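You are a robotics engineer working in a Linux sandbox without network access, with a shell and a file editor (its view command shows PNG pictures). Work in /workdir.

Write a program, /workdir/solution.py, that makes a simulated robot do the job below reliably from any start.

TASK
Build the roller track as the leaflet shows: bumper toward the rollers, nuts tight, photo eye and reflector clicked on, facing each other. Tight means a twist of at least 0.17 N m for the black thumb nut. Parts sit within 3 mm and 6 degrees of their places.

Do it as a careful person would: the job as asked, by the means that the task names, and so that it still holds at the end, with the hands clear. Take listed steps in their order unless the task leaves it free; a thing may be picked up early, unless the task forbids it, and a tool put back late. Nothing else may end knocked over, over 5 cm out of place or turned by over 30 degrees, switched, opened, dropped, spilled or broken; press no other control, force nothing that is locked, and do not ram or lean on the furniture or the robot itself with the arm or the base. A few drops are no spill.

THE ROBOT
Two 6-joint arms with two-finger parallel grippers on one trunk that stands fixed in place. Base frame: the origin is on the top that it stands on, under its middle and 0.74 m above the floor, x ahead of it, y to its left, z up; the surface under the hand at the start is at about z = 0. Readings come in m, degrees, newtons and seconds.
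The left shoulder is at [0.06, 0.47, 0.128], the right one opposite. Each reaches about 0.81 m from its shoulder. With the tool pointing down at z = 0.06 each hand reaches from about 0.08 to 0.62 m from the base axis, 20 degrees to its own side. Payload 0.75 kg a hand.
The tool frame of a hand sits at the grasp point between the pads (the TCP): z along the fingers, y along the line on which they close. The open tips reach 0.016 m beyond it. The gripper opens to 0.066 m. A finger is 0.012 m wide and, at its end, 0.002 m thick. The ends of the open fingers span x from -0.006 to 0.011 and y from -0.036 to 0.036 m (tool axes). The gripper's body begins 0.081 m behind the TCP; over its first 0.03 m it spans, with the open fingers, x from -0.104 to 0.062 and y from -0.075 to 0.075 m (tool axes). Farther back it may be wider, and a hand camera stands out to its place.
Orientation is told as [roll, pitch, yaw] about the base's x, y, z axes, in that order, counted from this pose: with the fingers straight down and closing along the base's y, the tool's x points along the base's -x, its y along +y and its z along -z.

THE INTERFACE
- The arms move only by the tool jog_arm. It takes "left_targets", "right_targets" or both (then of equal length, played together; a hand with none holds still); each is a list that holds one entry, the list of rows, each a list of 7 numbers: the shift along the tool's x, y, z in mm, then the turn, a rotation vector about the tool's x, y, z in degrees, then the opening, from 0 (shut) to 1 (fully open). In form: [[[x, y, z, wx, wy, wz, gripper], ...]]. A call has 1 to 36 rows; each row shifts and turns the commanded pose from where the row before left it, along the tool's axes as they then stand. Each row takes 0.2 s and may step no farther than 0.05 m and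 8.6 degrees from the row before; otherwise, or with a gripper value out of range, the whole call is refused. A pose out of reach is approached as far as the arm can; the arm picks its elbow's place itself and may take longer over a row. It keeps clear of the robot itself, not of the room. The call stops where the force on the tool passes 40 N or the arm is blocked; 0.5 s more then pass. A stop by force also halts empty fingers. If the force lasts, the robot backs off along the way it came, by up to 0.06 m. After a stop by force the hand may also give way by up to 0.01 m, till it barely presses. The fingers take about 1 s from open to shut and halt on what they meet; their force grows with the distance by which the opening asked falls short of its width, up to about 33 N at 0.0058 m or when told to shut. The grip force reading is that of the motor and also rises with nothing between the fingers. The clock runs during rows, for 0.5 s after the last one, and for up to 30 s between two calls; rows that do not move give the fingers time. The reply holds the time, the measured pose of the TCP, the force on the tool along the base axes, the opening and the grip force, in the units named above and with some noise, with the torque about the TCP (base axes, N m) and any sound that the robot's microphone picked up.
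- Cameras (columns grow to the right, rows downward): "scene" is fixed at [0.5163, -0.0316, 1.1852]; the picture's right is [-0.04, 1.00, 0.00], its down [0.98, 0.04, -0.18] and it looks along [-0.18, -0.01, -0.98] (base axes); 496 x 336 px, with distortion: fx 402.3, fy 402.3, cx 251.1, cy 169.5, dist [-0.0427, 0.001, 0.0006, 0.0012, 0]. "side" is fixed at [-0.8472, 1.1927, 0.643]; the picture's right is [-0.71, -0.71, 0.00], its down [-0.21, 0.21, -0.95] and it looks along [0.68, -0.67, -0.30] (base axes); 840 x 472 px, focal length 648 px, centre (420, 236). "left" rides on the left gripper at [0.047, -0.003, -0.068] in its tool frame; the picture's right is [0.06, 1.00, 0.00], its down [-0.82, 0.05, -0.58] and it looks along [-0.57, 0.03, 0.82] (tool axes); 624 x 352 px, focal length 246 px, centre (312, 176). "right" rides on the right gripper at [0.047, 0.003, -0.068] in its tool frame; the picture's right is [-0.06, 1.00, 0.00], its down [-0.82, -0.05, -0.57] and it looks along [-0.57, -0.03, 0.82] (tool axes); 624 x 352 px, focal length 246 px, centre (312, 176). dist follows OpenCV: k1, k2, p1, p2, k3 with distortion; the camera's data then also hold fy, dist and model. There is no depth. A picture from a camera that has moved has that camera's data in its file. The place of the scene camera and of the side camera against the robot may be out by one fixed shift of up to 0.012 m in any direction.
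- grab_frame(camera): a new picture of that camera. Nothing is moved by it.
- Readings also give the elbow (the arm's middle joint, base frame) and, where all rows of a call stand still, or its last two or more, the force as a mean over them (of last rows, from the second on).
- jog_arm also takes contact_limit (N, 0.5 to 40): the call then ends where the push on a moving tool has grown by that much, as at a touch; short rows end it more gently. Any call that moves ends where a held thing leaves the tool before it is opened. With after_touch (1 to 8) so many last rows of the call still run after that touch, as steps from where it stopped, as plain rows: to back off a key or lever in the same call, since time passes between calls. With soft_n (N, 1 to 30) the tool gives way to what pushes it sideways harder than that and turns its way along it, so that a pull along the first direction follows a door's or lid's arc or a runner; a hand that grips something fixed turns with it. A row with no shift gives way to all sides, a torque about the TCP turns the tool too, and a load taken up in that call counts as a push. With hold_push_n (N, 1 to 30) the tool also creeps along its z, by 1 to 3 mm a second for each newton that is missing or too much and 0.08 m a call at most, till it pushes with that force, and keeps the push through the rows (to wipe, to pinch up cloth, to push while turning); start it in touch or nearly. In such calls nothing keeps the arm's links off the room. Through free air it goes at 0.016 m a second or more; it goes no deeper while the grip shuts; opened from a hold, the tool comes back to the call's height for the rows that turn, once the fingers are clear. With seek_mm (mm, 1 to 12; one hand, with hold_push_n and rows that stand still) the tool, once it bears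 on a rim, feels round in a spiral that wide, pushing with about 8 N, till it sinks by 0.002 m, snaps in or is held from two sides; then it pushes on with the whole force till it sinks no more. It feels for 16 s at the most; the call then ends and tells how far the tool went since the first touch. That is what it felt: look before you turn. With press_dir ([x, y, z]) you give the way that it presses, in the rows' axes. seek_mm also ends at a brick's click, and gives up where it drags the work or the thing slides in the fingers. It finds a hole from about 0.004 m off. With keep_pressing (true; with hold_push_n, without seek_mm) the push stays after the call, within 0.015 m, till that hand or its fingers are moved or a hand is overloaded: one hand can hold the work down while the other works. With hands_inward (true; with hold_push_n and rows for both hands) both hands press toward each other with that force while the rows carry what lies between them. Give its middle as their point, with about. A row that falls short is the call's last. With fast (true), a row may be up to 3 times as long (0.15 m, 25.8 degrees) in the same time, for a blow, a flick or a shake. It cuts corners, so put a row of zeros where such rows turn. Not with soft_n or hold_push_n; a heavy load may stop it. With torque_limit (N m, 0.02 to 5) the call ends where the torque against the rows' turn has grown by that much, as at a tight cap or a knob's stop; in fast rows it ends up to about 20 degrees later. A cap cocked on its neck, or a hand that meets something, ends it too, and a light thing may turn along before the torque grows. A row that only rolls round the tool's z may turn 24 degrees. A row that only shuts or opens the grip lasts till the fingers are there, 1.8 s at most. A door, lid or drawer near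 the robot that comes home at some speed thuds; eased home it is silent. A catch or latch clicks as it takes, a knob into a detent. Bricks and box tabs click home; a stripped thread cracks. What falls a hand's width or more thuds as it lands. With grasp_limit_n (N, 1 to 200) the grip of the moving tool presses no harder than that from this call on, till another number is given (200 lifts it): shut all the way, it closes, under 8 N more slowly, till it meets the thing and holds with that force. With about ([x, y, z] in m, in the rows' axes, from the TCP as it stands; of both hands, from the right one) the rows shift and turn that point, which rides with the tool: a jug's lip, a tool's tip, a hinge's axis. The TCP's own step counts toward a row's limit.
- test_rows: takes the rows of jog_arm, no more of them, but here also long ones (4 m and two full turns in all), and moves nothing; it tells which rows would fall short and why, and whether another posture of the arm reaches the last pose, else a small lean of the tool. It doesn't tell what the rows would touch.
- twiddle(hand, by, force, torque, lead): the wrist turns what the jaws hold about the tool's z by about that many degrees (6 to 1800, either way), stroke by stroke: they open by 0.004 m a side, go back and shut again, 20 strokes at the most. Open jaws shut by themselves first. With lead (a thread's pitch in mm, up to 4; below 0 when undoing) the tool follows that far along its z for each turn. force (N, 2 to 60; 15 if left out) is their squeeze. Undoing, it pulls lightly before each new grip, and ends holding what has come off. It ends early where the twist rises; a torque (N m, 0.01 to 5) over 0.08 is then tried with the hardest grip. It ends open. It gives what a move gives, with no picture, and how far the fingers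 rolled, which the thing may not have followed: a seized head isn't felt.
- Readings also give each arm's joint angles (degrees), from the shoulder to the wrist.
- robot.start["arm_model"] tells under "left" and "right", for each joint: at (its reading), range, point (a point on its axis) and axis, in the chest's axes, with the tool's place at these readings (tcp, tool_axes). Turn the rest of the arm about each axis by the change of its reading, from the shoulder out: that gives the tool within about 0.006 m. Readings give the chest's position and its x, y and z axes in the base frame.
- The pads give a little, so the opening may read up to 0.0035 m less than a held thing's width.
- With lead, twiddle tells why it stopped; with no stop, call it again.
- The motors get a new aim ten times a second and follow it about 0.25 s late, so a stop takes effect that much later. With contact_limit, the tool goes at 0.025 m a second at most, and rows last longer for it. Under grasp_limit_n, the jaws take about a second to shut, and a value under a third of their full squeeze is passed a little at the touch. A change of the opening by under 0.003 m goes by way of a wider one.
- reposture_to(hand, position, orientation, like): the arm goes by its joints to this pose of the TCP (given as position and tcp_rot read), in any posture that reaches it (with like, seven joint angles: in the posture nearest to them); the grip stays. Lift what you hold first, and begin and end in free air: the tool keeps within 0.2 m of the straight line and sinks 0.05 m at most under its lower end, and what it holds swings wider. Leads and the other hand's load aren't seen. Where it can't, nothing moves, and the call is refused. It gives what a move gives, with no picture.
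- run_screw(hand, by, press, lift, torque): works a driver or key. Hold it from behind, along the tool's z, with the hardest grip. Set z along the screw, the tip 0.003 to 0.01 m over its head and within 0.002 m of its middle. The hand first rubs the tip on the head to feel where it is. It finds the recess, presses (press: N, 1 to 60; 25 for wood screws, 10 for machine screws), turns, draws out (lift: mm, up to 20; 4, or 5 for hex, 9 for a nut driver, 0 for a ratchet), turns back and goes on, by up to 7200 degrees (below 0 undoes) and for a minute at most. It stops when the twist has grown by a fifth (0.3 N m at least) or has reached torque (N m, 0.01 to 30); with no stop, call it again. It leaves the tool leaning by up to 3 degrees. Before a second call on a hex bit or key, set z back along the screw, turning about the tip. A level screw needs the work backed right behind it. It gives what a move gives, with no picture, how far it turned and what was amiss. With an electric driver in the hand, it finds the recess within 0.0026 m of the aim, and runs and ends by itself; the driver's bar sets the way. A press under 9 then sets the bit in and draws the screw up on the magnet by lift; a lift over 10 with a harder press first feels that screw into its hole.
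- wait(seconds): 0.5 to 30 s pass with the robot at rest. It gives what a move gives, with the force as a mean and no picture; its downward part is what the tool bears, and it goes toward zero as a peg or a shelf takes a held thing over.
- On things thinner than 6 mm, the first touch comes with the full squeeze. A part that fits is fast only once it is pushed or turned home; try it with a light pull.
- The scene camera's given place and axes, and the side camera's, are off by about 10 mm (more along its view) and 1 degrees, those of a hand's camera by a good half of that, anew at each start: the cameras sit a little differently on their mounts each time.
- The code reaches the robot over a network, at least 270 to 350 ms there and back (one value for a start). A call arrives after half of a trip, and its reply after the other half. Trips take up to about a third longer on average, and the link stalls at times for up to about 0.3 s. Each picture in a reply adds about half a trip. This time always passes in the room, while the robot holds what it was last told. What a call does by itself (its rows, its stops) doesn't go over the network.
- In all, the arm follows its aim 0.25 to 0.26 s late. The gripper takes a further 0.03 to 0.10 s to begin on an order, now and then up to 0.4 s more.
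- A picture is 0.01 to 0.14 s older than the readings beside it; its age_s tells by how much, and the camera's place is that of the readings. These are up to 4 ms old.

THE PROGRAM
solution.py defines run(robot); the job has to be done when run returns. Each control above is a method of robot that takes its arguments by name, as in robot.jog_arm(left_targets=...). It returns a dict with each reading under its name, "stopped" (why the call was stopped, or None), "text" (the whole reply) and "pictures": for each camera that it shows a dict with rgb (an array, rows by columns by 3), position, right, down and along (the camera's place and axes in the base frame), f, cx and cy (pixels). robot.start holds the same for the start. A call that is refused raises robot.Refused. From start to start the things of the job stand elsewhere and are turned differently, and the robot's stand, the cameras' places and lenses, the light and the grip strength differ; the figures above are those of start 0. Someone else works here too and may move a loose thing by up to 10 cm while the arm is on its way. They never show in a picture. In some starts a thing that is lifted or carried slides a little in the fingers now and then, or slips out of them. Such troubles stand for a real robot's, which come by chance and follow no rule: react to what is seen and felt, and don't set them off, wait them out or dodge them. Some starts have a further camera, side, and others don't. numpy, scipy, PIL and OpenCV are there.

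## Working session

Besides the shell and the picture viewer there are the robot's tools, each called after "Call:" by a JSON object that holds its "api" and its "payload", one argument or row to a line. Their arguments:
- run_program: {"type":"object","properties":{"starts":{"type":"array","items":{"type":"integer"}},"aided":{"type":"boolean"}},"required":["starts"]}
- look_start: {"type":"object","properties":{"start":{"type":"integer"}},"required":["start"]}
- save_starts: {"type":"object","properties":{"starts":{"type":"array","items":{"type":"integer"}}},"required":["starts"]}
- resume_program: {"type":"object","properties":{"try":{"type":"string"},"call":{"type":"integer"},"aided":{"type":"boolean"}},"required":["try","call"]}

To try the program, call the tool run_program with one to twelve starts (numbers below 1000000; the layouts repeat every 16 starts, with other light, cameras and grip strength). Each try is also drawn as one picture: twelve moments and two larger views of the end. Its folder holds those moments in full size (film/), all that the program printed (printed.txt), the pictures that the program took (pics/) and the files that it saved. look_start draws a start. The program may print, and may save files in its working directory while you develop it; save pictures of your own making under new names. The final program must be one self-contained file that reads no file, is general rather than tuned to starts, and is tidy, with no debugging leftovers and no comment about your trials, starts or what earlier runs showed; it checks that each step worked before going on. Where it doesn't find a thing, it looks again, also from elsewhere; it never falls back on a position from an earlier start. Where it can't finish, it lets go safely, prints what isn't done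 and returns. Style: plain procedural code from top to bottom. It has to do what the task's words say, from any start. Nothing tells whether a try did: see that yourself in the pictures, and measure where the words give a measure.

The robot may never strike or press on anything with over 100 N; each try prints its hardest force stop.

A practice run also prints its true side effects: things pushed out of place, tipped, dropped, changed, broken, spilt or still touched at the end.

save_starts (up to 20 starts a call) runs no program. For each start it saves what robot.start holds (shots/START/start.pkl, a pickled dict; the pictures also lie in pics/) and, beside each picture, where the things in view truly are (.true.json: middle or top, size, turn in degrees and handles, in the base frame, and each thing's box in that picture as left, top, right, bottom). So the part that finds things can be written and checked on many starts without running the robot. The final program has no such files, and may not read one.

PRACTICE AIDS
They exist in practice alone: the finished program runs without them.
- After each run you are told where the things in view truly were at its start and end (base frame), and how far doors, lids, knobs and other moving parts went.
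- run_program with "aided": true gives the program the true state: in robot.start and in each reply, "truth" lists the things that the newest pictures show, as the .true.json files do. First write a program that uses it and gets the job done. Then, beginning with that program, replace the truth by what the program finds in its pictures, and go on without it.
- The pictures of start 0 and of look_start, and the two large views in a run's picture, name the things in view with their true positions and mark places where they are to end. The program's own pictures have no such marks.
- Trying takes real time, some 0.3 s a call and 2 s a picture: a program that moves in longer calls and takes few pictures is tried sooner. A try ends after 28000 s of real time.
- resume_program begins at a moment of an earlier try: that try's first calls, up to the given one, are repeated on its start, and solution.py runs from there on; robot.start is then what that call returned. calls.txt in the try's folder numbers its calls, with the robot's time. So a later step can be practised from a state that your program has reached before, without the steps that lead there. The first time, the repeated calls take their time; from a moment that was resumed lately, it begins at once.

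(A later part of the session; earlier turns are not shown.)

```bash
cd /workdir && cat src/a_geo.py src/b_shapes.py
```

```text
"""Builds the roller track: strips, rollers, end stop, guide rails, nuts, photo eye and reflector.

Lengths are in mm and poses are 4 x 4 matrices. The readings of the arms are degrees off, so every
grip and every fit is aimed by matching the edges of a model of the part to a hand camera's picture.
"""
import functools
import itertools

import cv2
import numpy as np
from scipy.spatial import ConvexHull
from scipy.spatial.transform import Rotation

cv2.setNumThreads(1)
X, Y, Z = np.eye(3)


# ---------------------------------------------------------------- poses

def pose(shift=(0, 0, 0), turn=(0, 0, 0)):
    """Pose from a shift and a rotation vector in degrees."""
    T = np.eye(4)
    T[:3, :3] = cv2.Rodrigues(np.radians(np.array(turn, float)))[0]
    T[:3, 3] = shift
    return T


def step(v):
    return pose(v[:3], v[3:])


def unstep(T):
    return np.r_[T[:3, 3], np.degrees(Rotation.from_matrix(T[:3, :3]).as_rotvec())]


def frame(x, z, origin):
    """Pose with the given z axis, and with its x axis as near to x as can be."""
    z = unit(z)
    y = unit(np.cross(z, x))
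    T = np.eye(4)
    T[:3] = np.c_[np.cross(y, z), y, z, origin]
    return T


def inv(T):
    return np.linalg.inv(T)


def adjoint(T):
    """Takes small steps from the frame of T to the frame that T is given in."""
    R = T[:3, :3]
    return np.block([[R, np.radians(np.cross(T[:3, 3], R.T).T)], [0 * R, R]])


def carry(T, points):
    return np.asarray(points, float) @ T[:3, :3].T + T[:3, 3]


def norm(v):
    return np.sqrt(np.einsum('...i,...i', v, v))


def unit(v):
    return np.asarray(v, float) / (norm(v)[..., None] + 1e-12)


def angle(a, b):
    return np.degrees(np.arccos(np.clip(unit(a) @ unit(b), -1, 1)))


def heading(v):
    return np.degrees(np.arctan2(v[1], v[0]))


def shifted(T, by):
    return pose(by) @ T


def turned(T, turn, about):
    return pose(about, turn) @ pose(-np.asarray(about, float)) @ T


def spin(axis, degrees):
    return pose(turn=np.asarray(axis) * degrees)


def loose(T, about, mm, degrees):
    """A spread for track: likely shifts along and turns about the axes of the frame that T is given in."""
    sizes = np.diag(np.r_[np.ones(3) * mm, np.ones(3) * degrees])
    return adjoint(inv(T) @ pose(carry(T, about))) @ sizes


# ---------------------------------------------------------------- shapes
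# A shape holds points on its edges (place, tangent and the normals of the two faces that meet there),
# tubes, whose outline depends on the view, and convex solids, which hide what lies behind them.

def solid(corners):
    """Its first point is its middle, and the second the corner farthest from there."""
    middle = np.mean(corners, axis=0)
    corners = np.array([middle, *sorted(corners, key=lambda corner: -norm(corner - middle))])
    planes = np.unique(ConvexHull(corners).equations.round(4), axis=0)
    return dict(edges=[], tubes=[], solids=[(corners, planes)])


def edge(a, b, n1, n2, gap=2.0):
    a, b = np.array(a, float), np.array(b, float)
    count = max(1, int(norm(b - a) / gap + 0.37))
    places = a + np.outer((np.arange(count) + 0.5) / count, b - a)
    return dict(edges=[np.c_[places, np.tile(np.r_[unit(b - a), n1, n2], (count, 1))]], tubes=[], solids=[])


def join(*shapes):
    return {key: [item for shape in shapes for item in shape[key]] for key in ('edges', 'tubes', 'solids')}


def moved(shape, T):
    R = T[:3, :3]
    return dict(edges=[np.c_[carry(T, e[:, :3]), (e[:, 3:].reshape(-1, 3) @ R.T).reshape(-1, 9)] for e in shape['edges']],
                tubes=[(carry(T, a), carry(T, b), r) for a, b, r in shape['tubes']],
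                solids=[(carry(T, corners), planes @ inv(T)) for corners, planes in shape['solids']])


def prism(profile, y0, y1, foot=True):
    """Edges of a profile, given counterclockwise in x and z, drawn out along y."""
    points = [np.array([x, 0.0, z]) for x, z in profile]
    sides = list(zip(points, points[1:] + points[:1]))
    normals = [unit(np.cross(Y, b - a)) for a, b in sides]
    pieces = []
    for i, (a, b) in enumerate(sides):
        if foot or normals[i][2] > -0.9:
            pieces += [edge(a + y * Y, b + y * Y, normals[i], side * Y) for y, side in ((y0, -1), (y1, 1))]
        if foot or min(normals[i][2], normals[i - 1][2]) > -0.9:
            pieces.append(edge(a + y0 * Y, a + y1 * Y, normals[i], normals[i - 1]))
    return join(*pieces)


def block(xs, ys, zs):
    return solid([(x, y, z) for x in xs for y in ys for z in zs])


def box(xs, ys, zs, foot=True):
    (x0, x1), (y0, y1), (z0, z1) = sorted(xs), sorted(ys), sorted(zs)
    return join(prism([(x0, z0), (x1, z0), (x1, z1), (x0, z1)], y0, y1, foot), block(xs, ys, zs))


def ring(x, y, z, radius, up=1, outer=1):
    turn = np.linspace(0, 2 * np.pi, int(8 + 3.3 * radius), endpoint=False)
    out = np.c_[np.cos(turn), np.sin(turn), 0 * turn]
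    points = np.c_[[x, y, z] + radius * out, np.cross(Z, out), np.tile(up * Z, (len(out), 1)), out if outer else 0 * out]
    return dict(edges=[points], tubes=[], solids=[])


def cylinder(x, y, radius, z0, z1, foot=True):
    turn = np.linspace(0, 2 * np.pi, 12, endpoint=False)
    body = solid([(x + radius * np.cos(t), y + radius * np.sin(t), z) for t in turn for z in (z0, z1)])
    body['tubes'] = [(np.array([x, y, z0], float), np.array([x, y, z1], float), radius)]
    return join(body, ring(x, y, z1, radius), *([ring(x, y, z0, radius, -1)] if foot else []))


def cloud(shape, gap=3.0):
    """Points on the surfaces of a shape's solids."""
    points = []
    for corners, _ in shape['solids']:
        for a, b, c in corners[ConvexHull(corners).simplices]:
            count = int(max(norm(b - a), norm(c - a), norm(c - b)) / gap) + 1
            u, v = np.mgrid[:count + 1, :count + 1].reshape(2, -1, 1) / count
            points.append((a + u * (b - a) + v * (c - a))[(u + v)[:, 0] < 1.001])
    points = np.vstack(points)
    return points[np.unique((points * 1.3 / gap).round(), axis=0, return_index=True)[1]]


def fingers(opening):
    """The fingers and the gripper's front in the tool's frame."""
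    blade = [(8.4, 0, 16), (-1.2, 0, 16), (8.4, 1.9, 16), (-1.2, 1.9, 16), (-32, 8.6, -68), (-32, 38, -68),
             (19.5, 25.6, -38.8), (18.5, 5.6, -38.8), (19.5, 38, -68), (18.5, 8.6, -68)]
    root = [(x, y, z) for x, z in ((15, -37), (22, -44), (26, -49), (27.5, -54), (27, -75), (15, -75)) for y in (6, 36)]
    return join(*(solid([(x, side * (opening / 2 + y), z) for x, y, z in part]) for part in (blade, root) for side in (-1, 1)))


def finger_edges(opening):
    lines = [((8.4, 0, 16), (-1.2, 0, 16), 0.8), ((-1.2, 0, 16), (-25.7, 6.8, -50.8), 2), ((8.4, 1.9, 16), (19.5, 25.6, -38.8), 2)]
    return join(*(edge(*[(x, side * (opening / 2 + y), z) for x, y, z in (a, b)], X, -Z, gap) for a, b, gap in lines for side in (-1, 1)))


def bed_shape():
    """The origin lies on the table amid the four studs, and x points to the end stop."""
    pieces = [box((-150, 176.7), (-75.3, 75.3), (0.3, 9.4))]
    for side in (-1, 1):
        post = [(151, 59), (158.3, 59), (158.3, 68.7), (165.5, 68.7), (165.5, 59), (172.8, 59), (172.8, 74.8), (151, 74.8)]
        pieces += [box((-142.4, 142.4), (58 * side, 72 * side), (9.4, 18.1), False),
                   box((28, 56), (75.3 * side, 109 * side), (0.3, 9)),
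                   cylinder(42, 97 * side, 7, 9, 36.7), cylinder(42, 97 * side, 3.75, 36.7, 45.5),
                   cylinder(-105, 65 * side, 2.7, 18, 66), cylinder(105, 65 * side, 2.7, 18, 66),
                   moved(prism([(x, y * side) for x, y in post[::side]], -42, -9.4), pose(turn=(-90, 0, 0))),
                   block((151, 158.3), (59 * side, 74.8 * side), (9, 42)), block((165.5, 172.8), (59 * side, 74.8 * side), (9, 42)),
                   block((158.3, 165.5), (68.7 * side, 74.8 * side), (9, 42))]
    return join(*pieces)


def strip_shape():
    notches = 35 * (np.arange(8) - 3.5)
    profile = [(-142.5, 0), (142.5, 0), (142.5, 20)]
    for x in notches[::-1]:
        profile += [(x + 5.5, 20), (x + 3.7, 18), (x + 3.7, 9), (x - 3.7, 9), (x - 3.7, 18), (x - 5.5, 20)]
    teeth = zip(np.r_[-142.5, notches + 3.7], np.r_[notches - 3.7, 142.5])
    return join(prism(profile + [(-142.5, 20)], -7, 7), block((-142.5, 142.5), (-7, 7), (0, 9)),
                *(solid([(x, y, z) for x, z in ((a, 9), (b, 9), (a, 18), (b, 18), (a + 1.8, 20), (b - 1.8, 20)) for y in (-7, 7)]) for a, b in teeth),
                *(ring(x, 0, z, 3.3, up, 0) for x in (-105, 105) for z, up in ((0, -1), (20, 1))))


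def roller_shape():
    end = join(ring(0, 0, 55.9, 9.7), ring(0, 0, 56.2, 8.3, 1, 0), ring(0, 0, 56.2, 2.95, 1, 0), cylinder(0, 0, 2.95, 56.2, 69, False))
    return join(moved(dict(cylinder(0, 0, 10, -55, 55), edges=[]), ALONG_X), moved(end, ALONG_X), moved(end, inv(ALONG_X)))


ALONG_X = pose(turn=(0, 90, 0))
TRAY = 8
BED = bed_shape()
STRIP = strip_shape()
RAIL = join(box((-142.5, 142.5), (-7, 7), (0, 12)), *(ring(x, 0, z, 3.3, up, 0) for x in (-105, 105) for z, up in ((0, -1), (12, 1))))
ROLLER = roller_shape()
STOP = join(box((-68, 68), (-3, 3), (0, 52)), box((-40, 40), (3, 9), (33.2, 47)))
NUT = join(cylinder(0, 0, 11.3, 4, 12.8), ring(0, 0, 12.8, 3.2, 1, 0), cylinder(0, 0, 8.7, 0, 4), ring(0, 0, 0, 3.2, -1, 0))
EYE = join(box((-9.6, 9.6), (-12.7, 12.7), (0, 33.5)), moved(cylinder(0, 0, 6.7, 9.6, 13), pose((0, 0, 24.4)) @ ALONG_X))
REFLECTOR = join(box((-7.6, 7.6), (-14.6, 14.6), (0, 35.4)), box((7.6, 9.5), (-13.6, 13.6), (12.9, 35.2)))
LEAFLET = moved(box((0, 1.5), (-210, 210), (0, 300)), pose(turn=(0, 32, 0)))
BODY = join(block((-30, 30), (-79, 79), (-115, -74)), block((-35, 35), (-40, 40), (-215, -115)), block((30, 64), (-16, 16), (-112, -58)),
            solid([(x, y, z) for x, z in ((-30, -100), (-100, -82), (-135, -115), (-135, -160), (-30, -160)) for y in (-28, 28)]))
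```

```bash
cd /workdir && cat src/c_see.py
```

```text
# ---------------------------------------------------------------- matching shapes to pictures

def prepare(raw):
    """A picture without distortion, with its camera's pose as read and its edge strengths."""
    rgb = np.ascontiguousarray(raw['rgb'])
    f, centre = raw['f'], np.array([raw['cx'], raw['cy']]) - 0.5
    if 'dist' in raw:
        given = np.array([[f, 0, centre[0]], [0, raw['fy'], centre[1]], [0, 0, 1]])
        rgb = cv2.undistort(rgb, given, np.array(raw['dist'], float), None, np.array([[f, 0, centre[0]], [0, f, centre[1]], [0, 0, 1]]))
    tone = cv2.GaussianBlur(np.sqrt(rgb.astype(np.float32) + 4), (0, 0), 0.6)
    du, dv = (cv2.Sobel(tone, cv2.CV_32F, a, 1 - a, ksize=3, scale=1 / 8) for a in (1, 0))
    grain = max(0.02, float(np.median(norm(du))))
    read = frame(np.array(raw['right'], float), np.array(raw['along'], float), np.array(raw['position']) * 1000)
    du, dv = du / grain, dv / grain
    return dict(rgb=rgb, f=f, centre=centre, read=read, pose=read, ridges=ridges(du, dv), du=(32 * du).astype(np.int16), dv=(32 * dv).astype(np.int16))


def project(pic, points):
    """Pixels of points given in the camera's frame."""
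    return pic['centre'] + pic['f'] * points[..., :2] / np.maximum(points[..., 2:], 1)


def sample(image, pixels):
    count = pixels.size // 2
    padded = np.zeros((count // 100 + 1, 100, 2), np.float32)
    padded.reshape(-1, 2)[:count] = pixels.reshape(-1, 2)
    values = cv2.remap(image, padded, None, cv2.INTER_LINEAR).reshape(-1, *image.shape[2:])
    return values[:count].reshape(pixels.shape[:-1] + image.shape[2:])


def hidden(eye, points, solids, margin=0.0):
    """Which points lie behind or in one of the solids, as seen from the eye."""
    rays = points - eye
    length = norm(rays)
    rays = rays / length[:, None]
    out = np.zeros(len(points), bool)
    middles, farthest = np.reshape([corners[:2] for corners, _ in solids], (-1, 2, 3)).transpose(1, 0, 2) - eye
    passing = (middles @ rays.T) ** 2 > (norm(middles) ** 2 - (norm(farthest - middles) + 3) ** 2)[:, None]
    for k in np.flatnonzero(passing.any(1)):
        planes, near = solids[k][1], np.flatnonzero(passing[k] & ~out)
        slope = planes[:, :3] @ rays[near].T + 1e-9
        cross = -(planes[:, :3] @ eye + planes[:, 3] - margin)[:, None] / slope
        enter = np.where(slope < 0, cross, 0).max(0)
        leave = np.where(slope > 0, cross, np.inf).min(0)
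        out[near] = enter < np.minimum(leave, length[near])
    return out


def outline(pic, shape, T, others=(), gap=2.5):
    """Points and tangents, in the shape's frame, of the edges that the picture shows when the shape is at T."""
    view = inv(pic['pose']) @ T
    eye = inv(view)[:3, 3]
    edges = np.vstack(shape['edges'])
    sight = unit(eye - edges[:, :3])
    facing = np.maximum((sight * edges[:, 6:9]).sum(1), (sight * edges[:, 9:]).sum(1))
    found = [edges[(facing > 0.03) & (np.abs((sight * edges[:, 3:6]).sum(1)) < 0.97), :6]]
    for a, b, radius in shape['tubes']:
        axis = unit(b - a)
        out = eye - a - axis * ((eye - a) @ axis)
        if norm(out) > 2 * radius:
            near = radius / norm(out)
            for side in (-1, 1):
                rim = radius * (near * unit(out) + side * np.sqrt(1 - near ** 2) * np.cross(axis, unit(out)))
                found.append(edge(a + rim, b + rim, Z, Z)['edges'][0][:, :6])
    found = np.vstack(found)
    seen = carry(view, found[:, :3])
    pixels = project(pic, seen)
    ahead = project(pic, seen + found[:, 3:] @ view[:3, :3].T) - pixels
    keep = (seen[:, 2] > 20) & (pixels > 3).all(1) & (pixels < np.array(pic['rgb'].shape[1::-1]) - 4).all(1)
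    spacing = norm(ahead) * 2 / gap
    keep &= (np.arange(len(found)) * 0.618) % 1 < spacing
    found = found[keep]
    points = carry(T, found[:, :3])
    eye = pic['pose'][:3, 3]
    keep = ~hidden(eye, points, moved(dict(shape, edges=[], tubes=[]), T)['solids'] + list(others), -0.3)
    keep &= ~hidden(np.zeros(3), carry(inv(pic['pose']), points), pic.get('fingers', ()), pic.get('margin', 0.6))
    return found[keep]


def linearise(pic, T, found):
    """Pixels and normals of edge points, and how the pixels move with a small step of the shape in its own frame."""
    view = inv(pic['pose']) @ T
    R = view[:3, :3]
    seen = carry(view, found[:, :3])
    pixels = project(pic, seen)
    lens = np.zeros((len(seen), 2, 3))
    lens[:, 0, 0] = lens[:, 1, 1] = 1
    lens[:, :, 2] = -seen[:, :2] / seen[:, 2:]
    lens = (lens * (pic['f'] / seen[:, 2])[:, None, None]) @ R
    tangent = unit(np.einsum('nij,nj->ni', lens, found[:, 3:]))
    moves = np.concatenate([lens, np.radians(np.cross(found[:, None, :3], lens))], 2)
    return pixels, tangent[:, ::-1] * [1, -1], moves


def ridges(du, dv):
    """The pixels that lie on edges: column, row, exact place as a complex number, and direction of the normal."""
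    uu, uv, vv = (cv2.GaussianBlur(np.einsum('ijk,ijk->ij', a, b), (3, 3), 0) for a, b in ((du, du), (du, dv), (dv, dv)))
    strength = np.sqrt(np.einsum('ijk,ijk->ij', du, du) + np.einsum('ijk,ijk->ij', dv, dv))
    v, u = np.nonzero(strength > 4)
    turn, top = 0.5 * np.arctan2(2 * uv[v, u], uu[v, u] - vv[v, u]), strength[v, u]
    before, after = (sample(strength, np.c_[u + k * np.cos(turn), v + k * np.sin(turn)]) for k in (-1, 1))
    exact = u + 1j * v + np.exp(1j * turn) * 0.5 * (before - after) / np.minimum(before - 2 * top + after, -1e-6)
    return [column[(top >= before) & (top > after)] for column in (u, v, exact.astype(np.complex64), turn)]


def edge_field(pic, low, high, directions):
    """For each of these twelfths of a half turn, and each pixel in a window: the nearest edge pixel that has such a normal."""
    u, v, exact, turn = pic['ridges']
    inside = (u >= low[0]) & (u < high[0]) & (v >= low[1]) & (v < high[1])
    u, v, exact, turn = u[inside] - low[0], v[inside] - low[1], exact[inside] - complex(*low), turn[inside]
    field = np.full((len(directions), high[1] - low[1], high[0] - low[0]), -1e3, np.complex64)
    for layer, k in zip(field, directions):
        mine = np.cos(2 * (turn - k * np.pi / 12)) > 0.83
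        if mine.any():
            blank = np.ones(layer.shape, np.uint8)
            blank[v[mine], u[mine]] = 0
            layer[:] = exact[mine][cv2.distanceTransformWithLabels(blank, cv2.DIST_L2, 3, labelType=cv2.DIST_LABEL_PIXEL)[1] - 1]
    return field


def telling(normals, moves, spread):
    """Weights that let the few points which alone fix some direction count as much as the many on long edges."""
    J = np.einsum('ni,nij->nj', normals, moves) @ spread
    share = np.ones(len(J))
    for _ in range(3):
        share = np.sqrt(share * ((J @ np.linalg.inv((J.T * share) @ J / len(J) + 0.3 * np.eye(J.shape[1]))) * J).sum(1) + 1e-9)
        share = np.minimum(share / share.mean(), 4)
    return share / share.mean()


def search(pic, pixels, normals, moves, spread, tries):
    """Likely steps of the shape, best first: many random steps within the spread are each drawn to the nearest edges."""
    share = telling(normals, moves, spread).cumsum()
    pick = np.searchsorted(share, (np.arange(150) + 0.5) / 150 * share[-1])
    pixels, normals, moves = pixels[pick], normals[pick] @ [1, 1j], moves[pick] @ spread
    low, high = np.clip([(pixels - 3 * norm(moves)).min(0) - 8, (pixels + 3 * norm(moves)).max(0) + 8], 0, pic['rgb'].shape[1::-1]).astype(int)
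    directions, layer = np.unique((np.angle(normals) * 12 / np.pi).round() % 12, return_inverse=True)
    field = edge_field(pic, low, high, directions)
    height, width = field.shape[1:]
    layer = layer * height * width
    moves = (moves[:, 0] + 1j * moves[:, 1]).astype(np.complex64)
    pixels, normals = ((pixels - low) @ [1, 1j]).astype(np.complex64), normals.astype(np.complex64).conj()
    J = (moves * normals[:, None]).real
    free = J.shape[1]
    pairs = (J[:, :, None] * J[:, None, :]).reshape(len(J), -1)
    wide = float(np.sqrt((J ** 2).sum(1).mean()))
    steps = np.random.default_rng(0).normal(size=(int(np.clip(40 * wide, 60, 900)), free)).astype(np.float32) * 1.2
    steps[0] = 0
    for soft in (5, 4, 3, 3, 2, 2, 1.5, 1.5, 1, 1, 1):
        soft = min(soft, max(1, 0.6 * wide))
        at = pixels + steps @ moves.T
        way = field.ravel()[layer + (at.imag + 0.5).astype(int).clip(0, height - 1) * width + (at.real + 0.5).astype(int).clip(0, width - 1)] - at
        near = 1 / (1 + (way.real ** 2 + way.imag ** 2) / (2 * soft * soft))
        merit = near.mean(1) - 0.003 * (steps ** 2).sum(1)
        order = np.argsort(-merit)[:max(60, int(0.75 * len(steps)))]
        steps, trust, way = steps[order], near[order] ** 2 / (soft * soft), (way[order] * normals).real
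        told = (trust @ pairs).reshape(-1, free, free) + np.eye(free, dtype=np.float32)
        steps = steps + np.float32(1.3) * np.linalg.solve(told, ((trust * way) @ J - steps)[..., None])[..., 0]
    chosen = steps[:1]
    for candidate in steps:
        if len(chosen) < tries and np.abs((chosen - candidate) @ J.T).max(1).min() > 1.5:
            chosen = np.vstack([chosen, candidate])
    return chosen @ spread.T


def nearest_edges(pic, pixels, normals, reach):
    """For each point, the way along its normal to the most likely edge, and how clear that edge is."""
    ways = np.arange(-reach - 1, reach + 1.1, 0.5)
    line = pixels[:, None] + normals[:, None] * ways[:, None]
    du, dv = sample(pic['du'], line) / 32, sample(pic['dv'], line) / 32
    nu, nv = normals[:, 0, None, None], normals[:, 1, None, None]
    across, along = norm(du * nu + dv * nv), norm(du * nv - dv * nu)
    clear = across ** 2 / (across ** 2 + 25) * (across ** 2 / (across ** 2 + along ** 2 + 1e-6)) ** 3
    peak = (across[:, 2:-2] >= across[:, 1:-3]) & (across[:, 2:-2] > across[:, 3:-1])
    best = (peak * clear[:, 2:-2] * np.exp(-(ways[2:-2] / reach) ** 2 * 1.5)).argmax(1) + 2
    rows = np.arange(len(best))
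    before, top, after = (across[rows, best + k] for k in (-2, 0, 2))
    way = ways[best] + np.clip(0.5 * (before - after) / np.minimum(before - 2 * top + after, -1e-6), -0.5, 0.5)
    return way, clear[rows, best] * peak[rows, best - 2]


def settle(pic, T, found, origin, spread):
    """Refines a pose on the nearest edges. Gives it with the share that shows of its outline and of the edges across its length, and what the picture tells."""
    weight = np.linalg.inv(spread @ spread.T + 1e-6 * np.eye(6))
    for reach in (2.5, 2, 1.5):
        pixels, normals, moves = linearise(pic, T, found)
        way, clear = nearest_edges(pic, pixels, normals, reach)
        J = np.einsum('ni,nij->nj', normals, moves)
        off, change = unstep(inv(origin) @ T), np.zeros(6)
        for _ in range(3):
            trust = clear / (1 + ((way - J @ change) / (0.4 * reach)) ** 2) ** 2 * min(1, 150 / len(J))
            told = (J.T * trust) @ J
            change = np.linalg.solve(told + weight, (J.T * trust) @ way - weight @ off)
        T = T @ step(change)
    off = off + change
    shows = clear * np.exp(-((way - J @ change) / 0.9) ** 2)
    match, across = float(np.mean(telling(normals, moves, spread) * shows)), (J[:, 0] / norm(moves[..., :3]).max(1)) ** 2
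    seen = off + np.linalg.solve(told + 1e-6 * np.eye(6), (J.T * trust) @ (way - J @ change))
    return dict(pose=T, match=match, merit=match - 0.003 * off @ weight @ off, told=told, seen=seen, count=len(found),
                ends=(across @ shows + 1) / (across.sum() + 4))


def track(pic, shape, T, spread, others=(), tries=3, origin=None):
    """Matches a shape to a picture, near the pose T. The columns of spread are the likely steps in the shape's frame."""
    best = dict(pose=T, match=0.0, merit=-1.0, told=np.zeros((6, 6)), seen=np.zeros(6), count=0, ends=0.0)
    found = outline(pic, shape, T, others)
    if len(found) < 8:
        return best
    for start in search(pic, *linearise(pic, T, found), spread, tries):
        start = T @ step(start)
        shown = outline(pic, shape, start, others)
        if len(shown) >= 8:
            best = max(best, settle(pic, start, shown, *(origin or (T, spread))), key=lambda fit: fit['merit'])
    return best


def hunt(pic, shape, T, spread, others=()):
    """Like track, but starts from several poses where the spread covers many pixels."""
    found = outline(pic, shape, T, others)
    wide = np.sqrt(((linearise(pic, T, found)[2] @ spread) ** 2).sum((1, 2)).mean()) if len(found) else 0
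    if wide < 12:
        return track(pic, shape, T, spread, others)
    starts = np.random.default_rng(1).normal(size=(min(int(wide / 3), 12), 6)) * 0.6
    starts[0] = 0
    fits = [track(pic, shape, T @ step(spread @ start), 0.6 * spread, others, 3, (T, spread)) for start in starts]
    best = max(fits, key=lambda fit: fit['merit'])
    return max(best, track(pic, shape, best['pose'], spread * 5 / wide, others, 3, (T, spread)), key=lambda fit: fit['merit'])
```

```bash
cd /workdir && cat src/d_arm.py
```

```text
# ---------------------------------------------------------------- the arms and what is known of them

HANDS = ('left', 'right')
SHOULDER = dict(left=np.array([60, 470, 128.0]), right=np.array([60, -470, 128.0]))
MOUNT = dict(left=frame([0.0597, 0.9982, 0], [-0.5735, 0.0342, 0.8185], [47.1, -2.86, -69.3]),
             right=frame([-0.0597, 0.9982, 0], [-0.5735, -0.0342, 0.8185], [46.8, 2.8, -67.9]))
AXES = (Z, Y, Y, Z, Y, Z)
CORNERS = np.array([(0, 0, 0), (64, 0, -85), *((x, y * side, z) for x, y, z in ((0, 79, -95), (-135, 28, -115), (-135, 28, -160)) for side in (-1, 1))])
SLACK = np.array([0.17, 0.64, 0.46, 0.12, 0.2, 0.15])   # friction lets each joint rest about this many degrees from its aim
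SHAKE = np.array([0.1, 0.17, 0.2, 0.14, 0.19, 0.17])    # and each move ends about this far off
LOCAL = np.array([0.4, 0.4, 0.4, 0.12, 0.12, 0.12])     # what offsets of the joints leave unexplained
ERRORS = dict(left=slice(0, 15), right=slice(15, 30))   # of each arm: six joint offsets, a shift of its base, a local error
arms = {}
world = {}


class Setback(Exception):
    """A step did not go as planned and has to be taken up again."""


def joints(hand, T):
    """Waist, shoulder, elbow and the three wrist joints, for one pose or many."""
    wrist = T[..., :3, 3] - 199.8 * T[..., :3, 2] - SHOULDER[hand]
    waist = np.arctan2(wrist[..., 1], wrist[..., 0])
    bend = np.arccos(np.clip((norm(wrist) ** 2 - 306 ** 2 - 300 ** 2) / (2 * 306 * 300), -1, 1))
    lift = np.arctan2(norm(wrist[..., :2]), wrist[..., 2]) - np.arctan2(300 * np.sin(bend), 306 + 300 * np.cos(bend))
    across = np.stack([-np.sin(waist), np.cos(waist), 0 * waist], -1)
    forearm = np.stack([np.sin(lift + bend) * np.cos(waist), np.sin(lift + bend) * np.sin(waist), np.cos(lift + bend)], -1)
    R = np.stack([np.cross(across, forearm), across, forearm], -2) @ T[..., :3, :3]
    return np.degrees(np.stack([waist, lift, bend, np.arctan2(R[..., 1, 2], R[..., 0, 2]), np.arccos(np.clip(R[..., 2, 2], -1, 1)),
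                                np.arctan2(R[..., 2, 1], -R[..., 2, 0])], -1))


def links(hand, angles):
    """The pose behind each joint's link. The last is the tool's."""
    poses = [pose(SHOULDER[hand])]
    for axis, turn, length in zip(AXES, angles, (0, 306, 300, 0, 0, 199.8)):
        poses.append(poses[-1] @ pose(turn=axis * turn) @ pose(length * Z))
    return poses


def jacobian(hand, angles):
    """The step, in the base frame, that a degree of each joint gives the tool."""
    return np.transpose([adjoint(T) @ np.r_[0, 0, 0, axis] for T, axis in zip(links(hand, angles), AXES)])


def true_pose(hand, read):
    error = world['errors'][ERRORS[hand]]
    return shifted(links(hand, joints(hand, read) + error[:6])[-1], error[6:9]) @ step(error[9:])


def joints_for(hand, T):
    """The joint readings at which the tool truly is at T."""
    error = world['errors'][ERRORS[hand]]
    return joints(hand, shifted(T @ inv(step(error[9:])), -error[6:9])) - error[:6]


def tool(hand):
    return true_pose(hand, arms[hand]['read'])


def strain(hand, T):
    """Zero for an easy pose, growing toward the limits of the joints, and endless beyond them or close to the arm's own foot."""
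    angles = joints_for(hand, T)
    left = np.minimum(angles - [-160, -85, 20, -100, 15, -168], [160, 78, 158, 100, 122, 168] - angles)
    corners = CORNERS @ np.swapaxes(T[..., :3, :3], -1, -2) + T[..., None, :3, 3] - SHOULDER[hand]
    cramped = ((norm(corners[..., :2]) < 100) & (corners[..., 2] < 120)).any(-1)
    return np.where(cramped | (left.min(-1) < 0), np.inf, (np.maximum(0, 1 - left / [10, 10, 30, 40, 12, 30]) ** 2).sum(-1))


def listen(reply):
    world['heard'] += ''.join(reply['text'].split('heard:')[1:])


def note(reply):
    for hand in HANDS:
        if hand + '_position' in reply:
            read = pose(np.array(reply[hand + '_position']) * 1000)
            read[:3, :3] = Rotation.from_euler('xyz', reply[hand + '_tcp_rot'], degrees=True).as_matrix() * [-1, 1, -1]
            arms[hand].update(read=read, opening=reply[hand + '_opening'] * 1000, force=np.array(reply[hand + '_ft_force']))
    listen(reply)
    return reply


def held(hand):
    return next((thing for thing in world['things'] if thing['on'] == hand), None)


def lose(thing, why):
    world['lost'] = middle(thing)
    world['things'] = [t for t in world['things'] if t is not thing]
    raise Setback(f"the {thing['kind']} {why}")


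def play(hand, aims, grip=None, **options):
    """Sends the aims as rows. Gives the reply to the last call."""
    arm = arms[hand]
    arm['grip'] = arm['grip'] if grip is None else float(np.clip(grip / 66, 0, 1))
    for first in range(0, len(aims), 36):
        part = aims[first:first + 36]
        rows = [unstep(inv(a) @ b).round(4).tolist() + [arm['grip']] for a, b in zip([arm['aim']] + part, part)]
        reply = note(world['robot'].jog_arm(**{hand + '_targets': [rows]}, **options))
        arm['aim'] = part[-1]
        if reply['stopped']:
            lose_aim(hand)
            break
    for thing in filter(None, map(held, HANDS)):
        if arms[thing['on']]['opening'] < thing['width'] - 5:
            lose(thing, 'slipped out of the fingers')
    if reply['stopped'] and 'torque_limit' not in options:
        raise Setback(reply['stopped'])
    return reply


def lose_aim(hand):
    """After a stop, the aim is only known to be near the tool."""
    arm = arms[hand]
    spread = jacobian(hand, joints(hand, arm['read'])) * (SLACK + 0.5)
    arm['aim'] = arm['read']
    arm['lag_doubt'][:6] = arm['lag_doubt'][:, :6] = 0
    arm['lag_doubt'][:6, :6] = spread @ spread.T


def sag_and_slack(hand, angles):
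    """How far each joint sags from its aim, and how far friction holds it from there. The shoulder's grow with its load."""
    upper, fore = np.sin(np.radians(np.cumsum(angles[1:3])))
    load = max(0.77 * upper + 0.5 * fore, 0.1)
    return np.array([0, 1.17 * load - 0.14, 0.45 * fore, 0, 0, 0]) + arms[hand]['sag'], (SLACK + np.eye(6)[1] * 0.66 * (load - 0.67)) * arms[hand]['slack']


def learn_lag(hand, miss, lead, swept):
    """Shares out what the joints missed by among the aim itself, their sag hereabouts, and their friction."""
    arm = arms[hand]
    kept = np.r_[np.ones(6), np.full(6, np.exp(-swept / 30 - 0.03)), np.ones(6)]
    doubt = arm['lag_doubt'] * np.outer(kept, kept) + np.diag((1 - kept ** 2) * np.tile(SHAKE, 3) ** 2)
    J = jacobian(hand, joints(hand, arm['read']))
    doubt[:6, :6] += (J * np.maximum(np.abs(miss) - 1, 0.01) ** 2) @ J.T
    H = np.c_[inv(J), np.eye(6), -np.diag(lead)]
    gain = doubt @ H.T @ inv(H @ doubt @ H.T + np.diag(SHAKE ** 2))
    change = gain @ miss
    arm.update(aim=links(hand, joints(hand, arm['aim']) + inv(J) @ change[:6])[-1], sag=arm['sag'] * kept[6] + change[6:12],
               slack=(arm['slack'] + change[12:]).clip(0.6, 1.5), lag_doubt=doubt - gain @ H @ doubt)


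def spaced(poses, mm, degrees):
    """Poses along the straight legs between the given ones, in steps no longer than these."""
    out = []
    for a, b in zip(poses, poses[1:]):
        leg = unstep(inv(a) @ b)
        count = int(max(norm(leg[:3]) / mm, norm(leg[3:]) / degrees)) + 1
        out += [a @ step(leg * (k + 1) / count) for k in range(count)]
    return out


def follow(hand, path, grip=None, mm=45.0, free=True, **options):
    """Moves the tool through true poses. Each joint's aim leads by what its friction takes, and makes up for its sag."""
    arm = arms[hand]
    first = at = joints(hand, arm['read'])
    lead, aims = np.zeros(6), [arm['aim']]
    for T in spaced([tool(hand)] + path, mm * 0.8, 6.5):
        wanted = joints_for(hand, T)
        sag, slack = sag_and_slack(hand, wanted)
        lead = (lead + (wanted - at) * slack / SHAKE).clip(-slack, slack)
        at = wanted
        aims.append(links(hand, wanted + lead - sag)[-1])
    reply = play(hand, spaced(aims, 49, 8.5), grip, **options)
    if 'out of reach' in reply['text'] and norm(tool(hand)[:3, 3] - path[-1][:3, 3]) > 10:
        raise Setback(f'the {hand} arm does not get there')
    if free:
        learn_lag(hand, joints(hand, arm['read']) - at, lead, np.abs(at - first).max())
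    return reply


def hold_at(hand, T, mm, high, points):
    """Brings the tool to T, until these points of the tool are that near to their places, sideways and in height."""
    for ease in (1, 1, 1, 1.25, 1.5, 1.75, 2, 2.5):
        off = np.reshape(carry(tool(hand), points) - carry(T, points), (-1, 3))
        if norm(off[:, :2]).max() < mm * ease and np.abs(off[:, 2]).max() < high * ease:
            return
        follow(hand, [T])
    raise Setback(f'the {hand} hand does not come to its place')


def within_reach(hand, T):
    """The pose, drawn toward the shoulder as far as is needed."""
    wrist = T[:3, 3] - 199.8 * T[:3, 2] - SHOULDER[hand]
    out = norm(wrist[:2])
    return shifted(T, np.r_[wrist[:2] / out * min(0, np.sqrt(max(590 ** 2 - wrist[2] ** 2, 0)) - out), 0])


def grab(camera):
    reply = world['robot'].grab_frame(camera=camera)
    listen(reply)
    return prepare(reply['pictures'][camera])


def look(hand):
    """A picture from a hand's camera, with the best guess of where it was taken."""
    arm, local = arms[hand], slice(ERRORS[hand].stop - 6, ERRORS[hand].stop)
    pic = grab(hand)
    arm['read'] = pic['read'] @ inv(MOUNT[hand])
    way = unstep(inv(arm['looked']) @ arm['read'])
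    kept = np.ones(33)
    kept[local] = np.exp(-norm(way[:3]) / 150 - norm(way[3:]) / 40)
    world['errors'] = world['errors'] * kept
    world['doubt'] = world['doubt'] * np.outer(kept, kept)
    world['doubt'][local, local] += np.diag((1 - kept[local] ** 2) * LOCAL ** 2)
    arm['looked'] = arm['read']
    pic.update(hand=hand, pose=tool(hand) @ arm['mount'], fingers=moved(fingers(arm['opening']), inv(arm['mount']))['solids'])
    return pic


def find_mount(hand, pic):
    """Where the camera truly sits, from the fingers in its picture."""
    pic = dict(pic, pose=MOUNT[hand], fingers=())
    fits = [track(pic, finger_edges(arms[hand]['opening']), pose(z * Z), np.diag([4, 3, 3, 0.4, 0.4, 0.4])) for z in range(-15, 16, 5)]
    best = max(fits, key=lambda fit: fit['match'])
    arms[hand]['mount'] = inv(best['pose']) @ MOUNT[hand]
    return best['match']


def unsettle_bed(mm):
    world['doubt'][30:, 30:] += np.diag([mm, mm, mm / 3]) ** 2


def sight_bed(pic):
    """Matches the bed to a hand's picture, and learns from it where the bed is and how the arm's readings err."""
    hand, bed = pic['hand'], world['bed']
    angles = joints(hand, arms[hand]['read']) + world['errors'][ERRORS[hand]][:6]
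    H = np.zeros((6, 33))
    H[:, ERRORS[hand]] = -adjoint(inv(bed)) @ np.c_[jacobian(hand, angles), np.eye(6)[:, :3], adjoint(tool(hand))]
    H[[0, 1, 5], [30, 31, 32]] = 1
    spread = np.linalg.cholesky(H @ world['doubt'] @ H.T)
    fit = hunt(pic, built(), bed, 1.5 * spread, blocking(pic, [t for t in world['things'] if not part_of_frame(t)], False))
    if fit['match'] > 0.3:
        world['doubt'] = np.linalg.inv(np.linalg.inv(world['doubt']) + H.T @ fit['told'] @ H)
        change = world['doubt'] @ H.T @ fit['told'] @ fit['seen']
        world['errors'] = world['errors'] + np.r_[change[:30], 0, 0, 0]
        world['bed'] = bed @ pose((change[30], change[31], 0), change[32] * Z)
        pic['pose'] = tool(hand) @ arms[hand]['mount']
    return fit


def begin(robot):
    arm_doubt = np.r_[1, 0.6, 0.6, 3, 2.2, 2.2, 6, 4, 1.5, LOCAL]
    world.update(robot=robot, bed=pose(-999 * Z), errors=np.zeros(33), doubt=np.diag(np.r_[arm_doubt, arm_doubt, 10, 10, 1.5] ** 2), heard='',
                 things=[], bare=False, surveys=0, overview={}, lost=None, misses=[], bad_grips=[])
    for hand in HANDS:
        arms[hand] = dict(grip=1.0, mount=MOUNT[hand], sag=np.zeros(6), slack=np.ones(6), lag_doubt=np.diag(np.r_[np.zeros(6), SHAKE, np.full(6, 0.2)] ** 2))
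    note(robot.start)
    for hand in HANDS:
        lose_aim(hand)
        arms[hand]['looked'] = arms[hand]['read']
```

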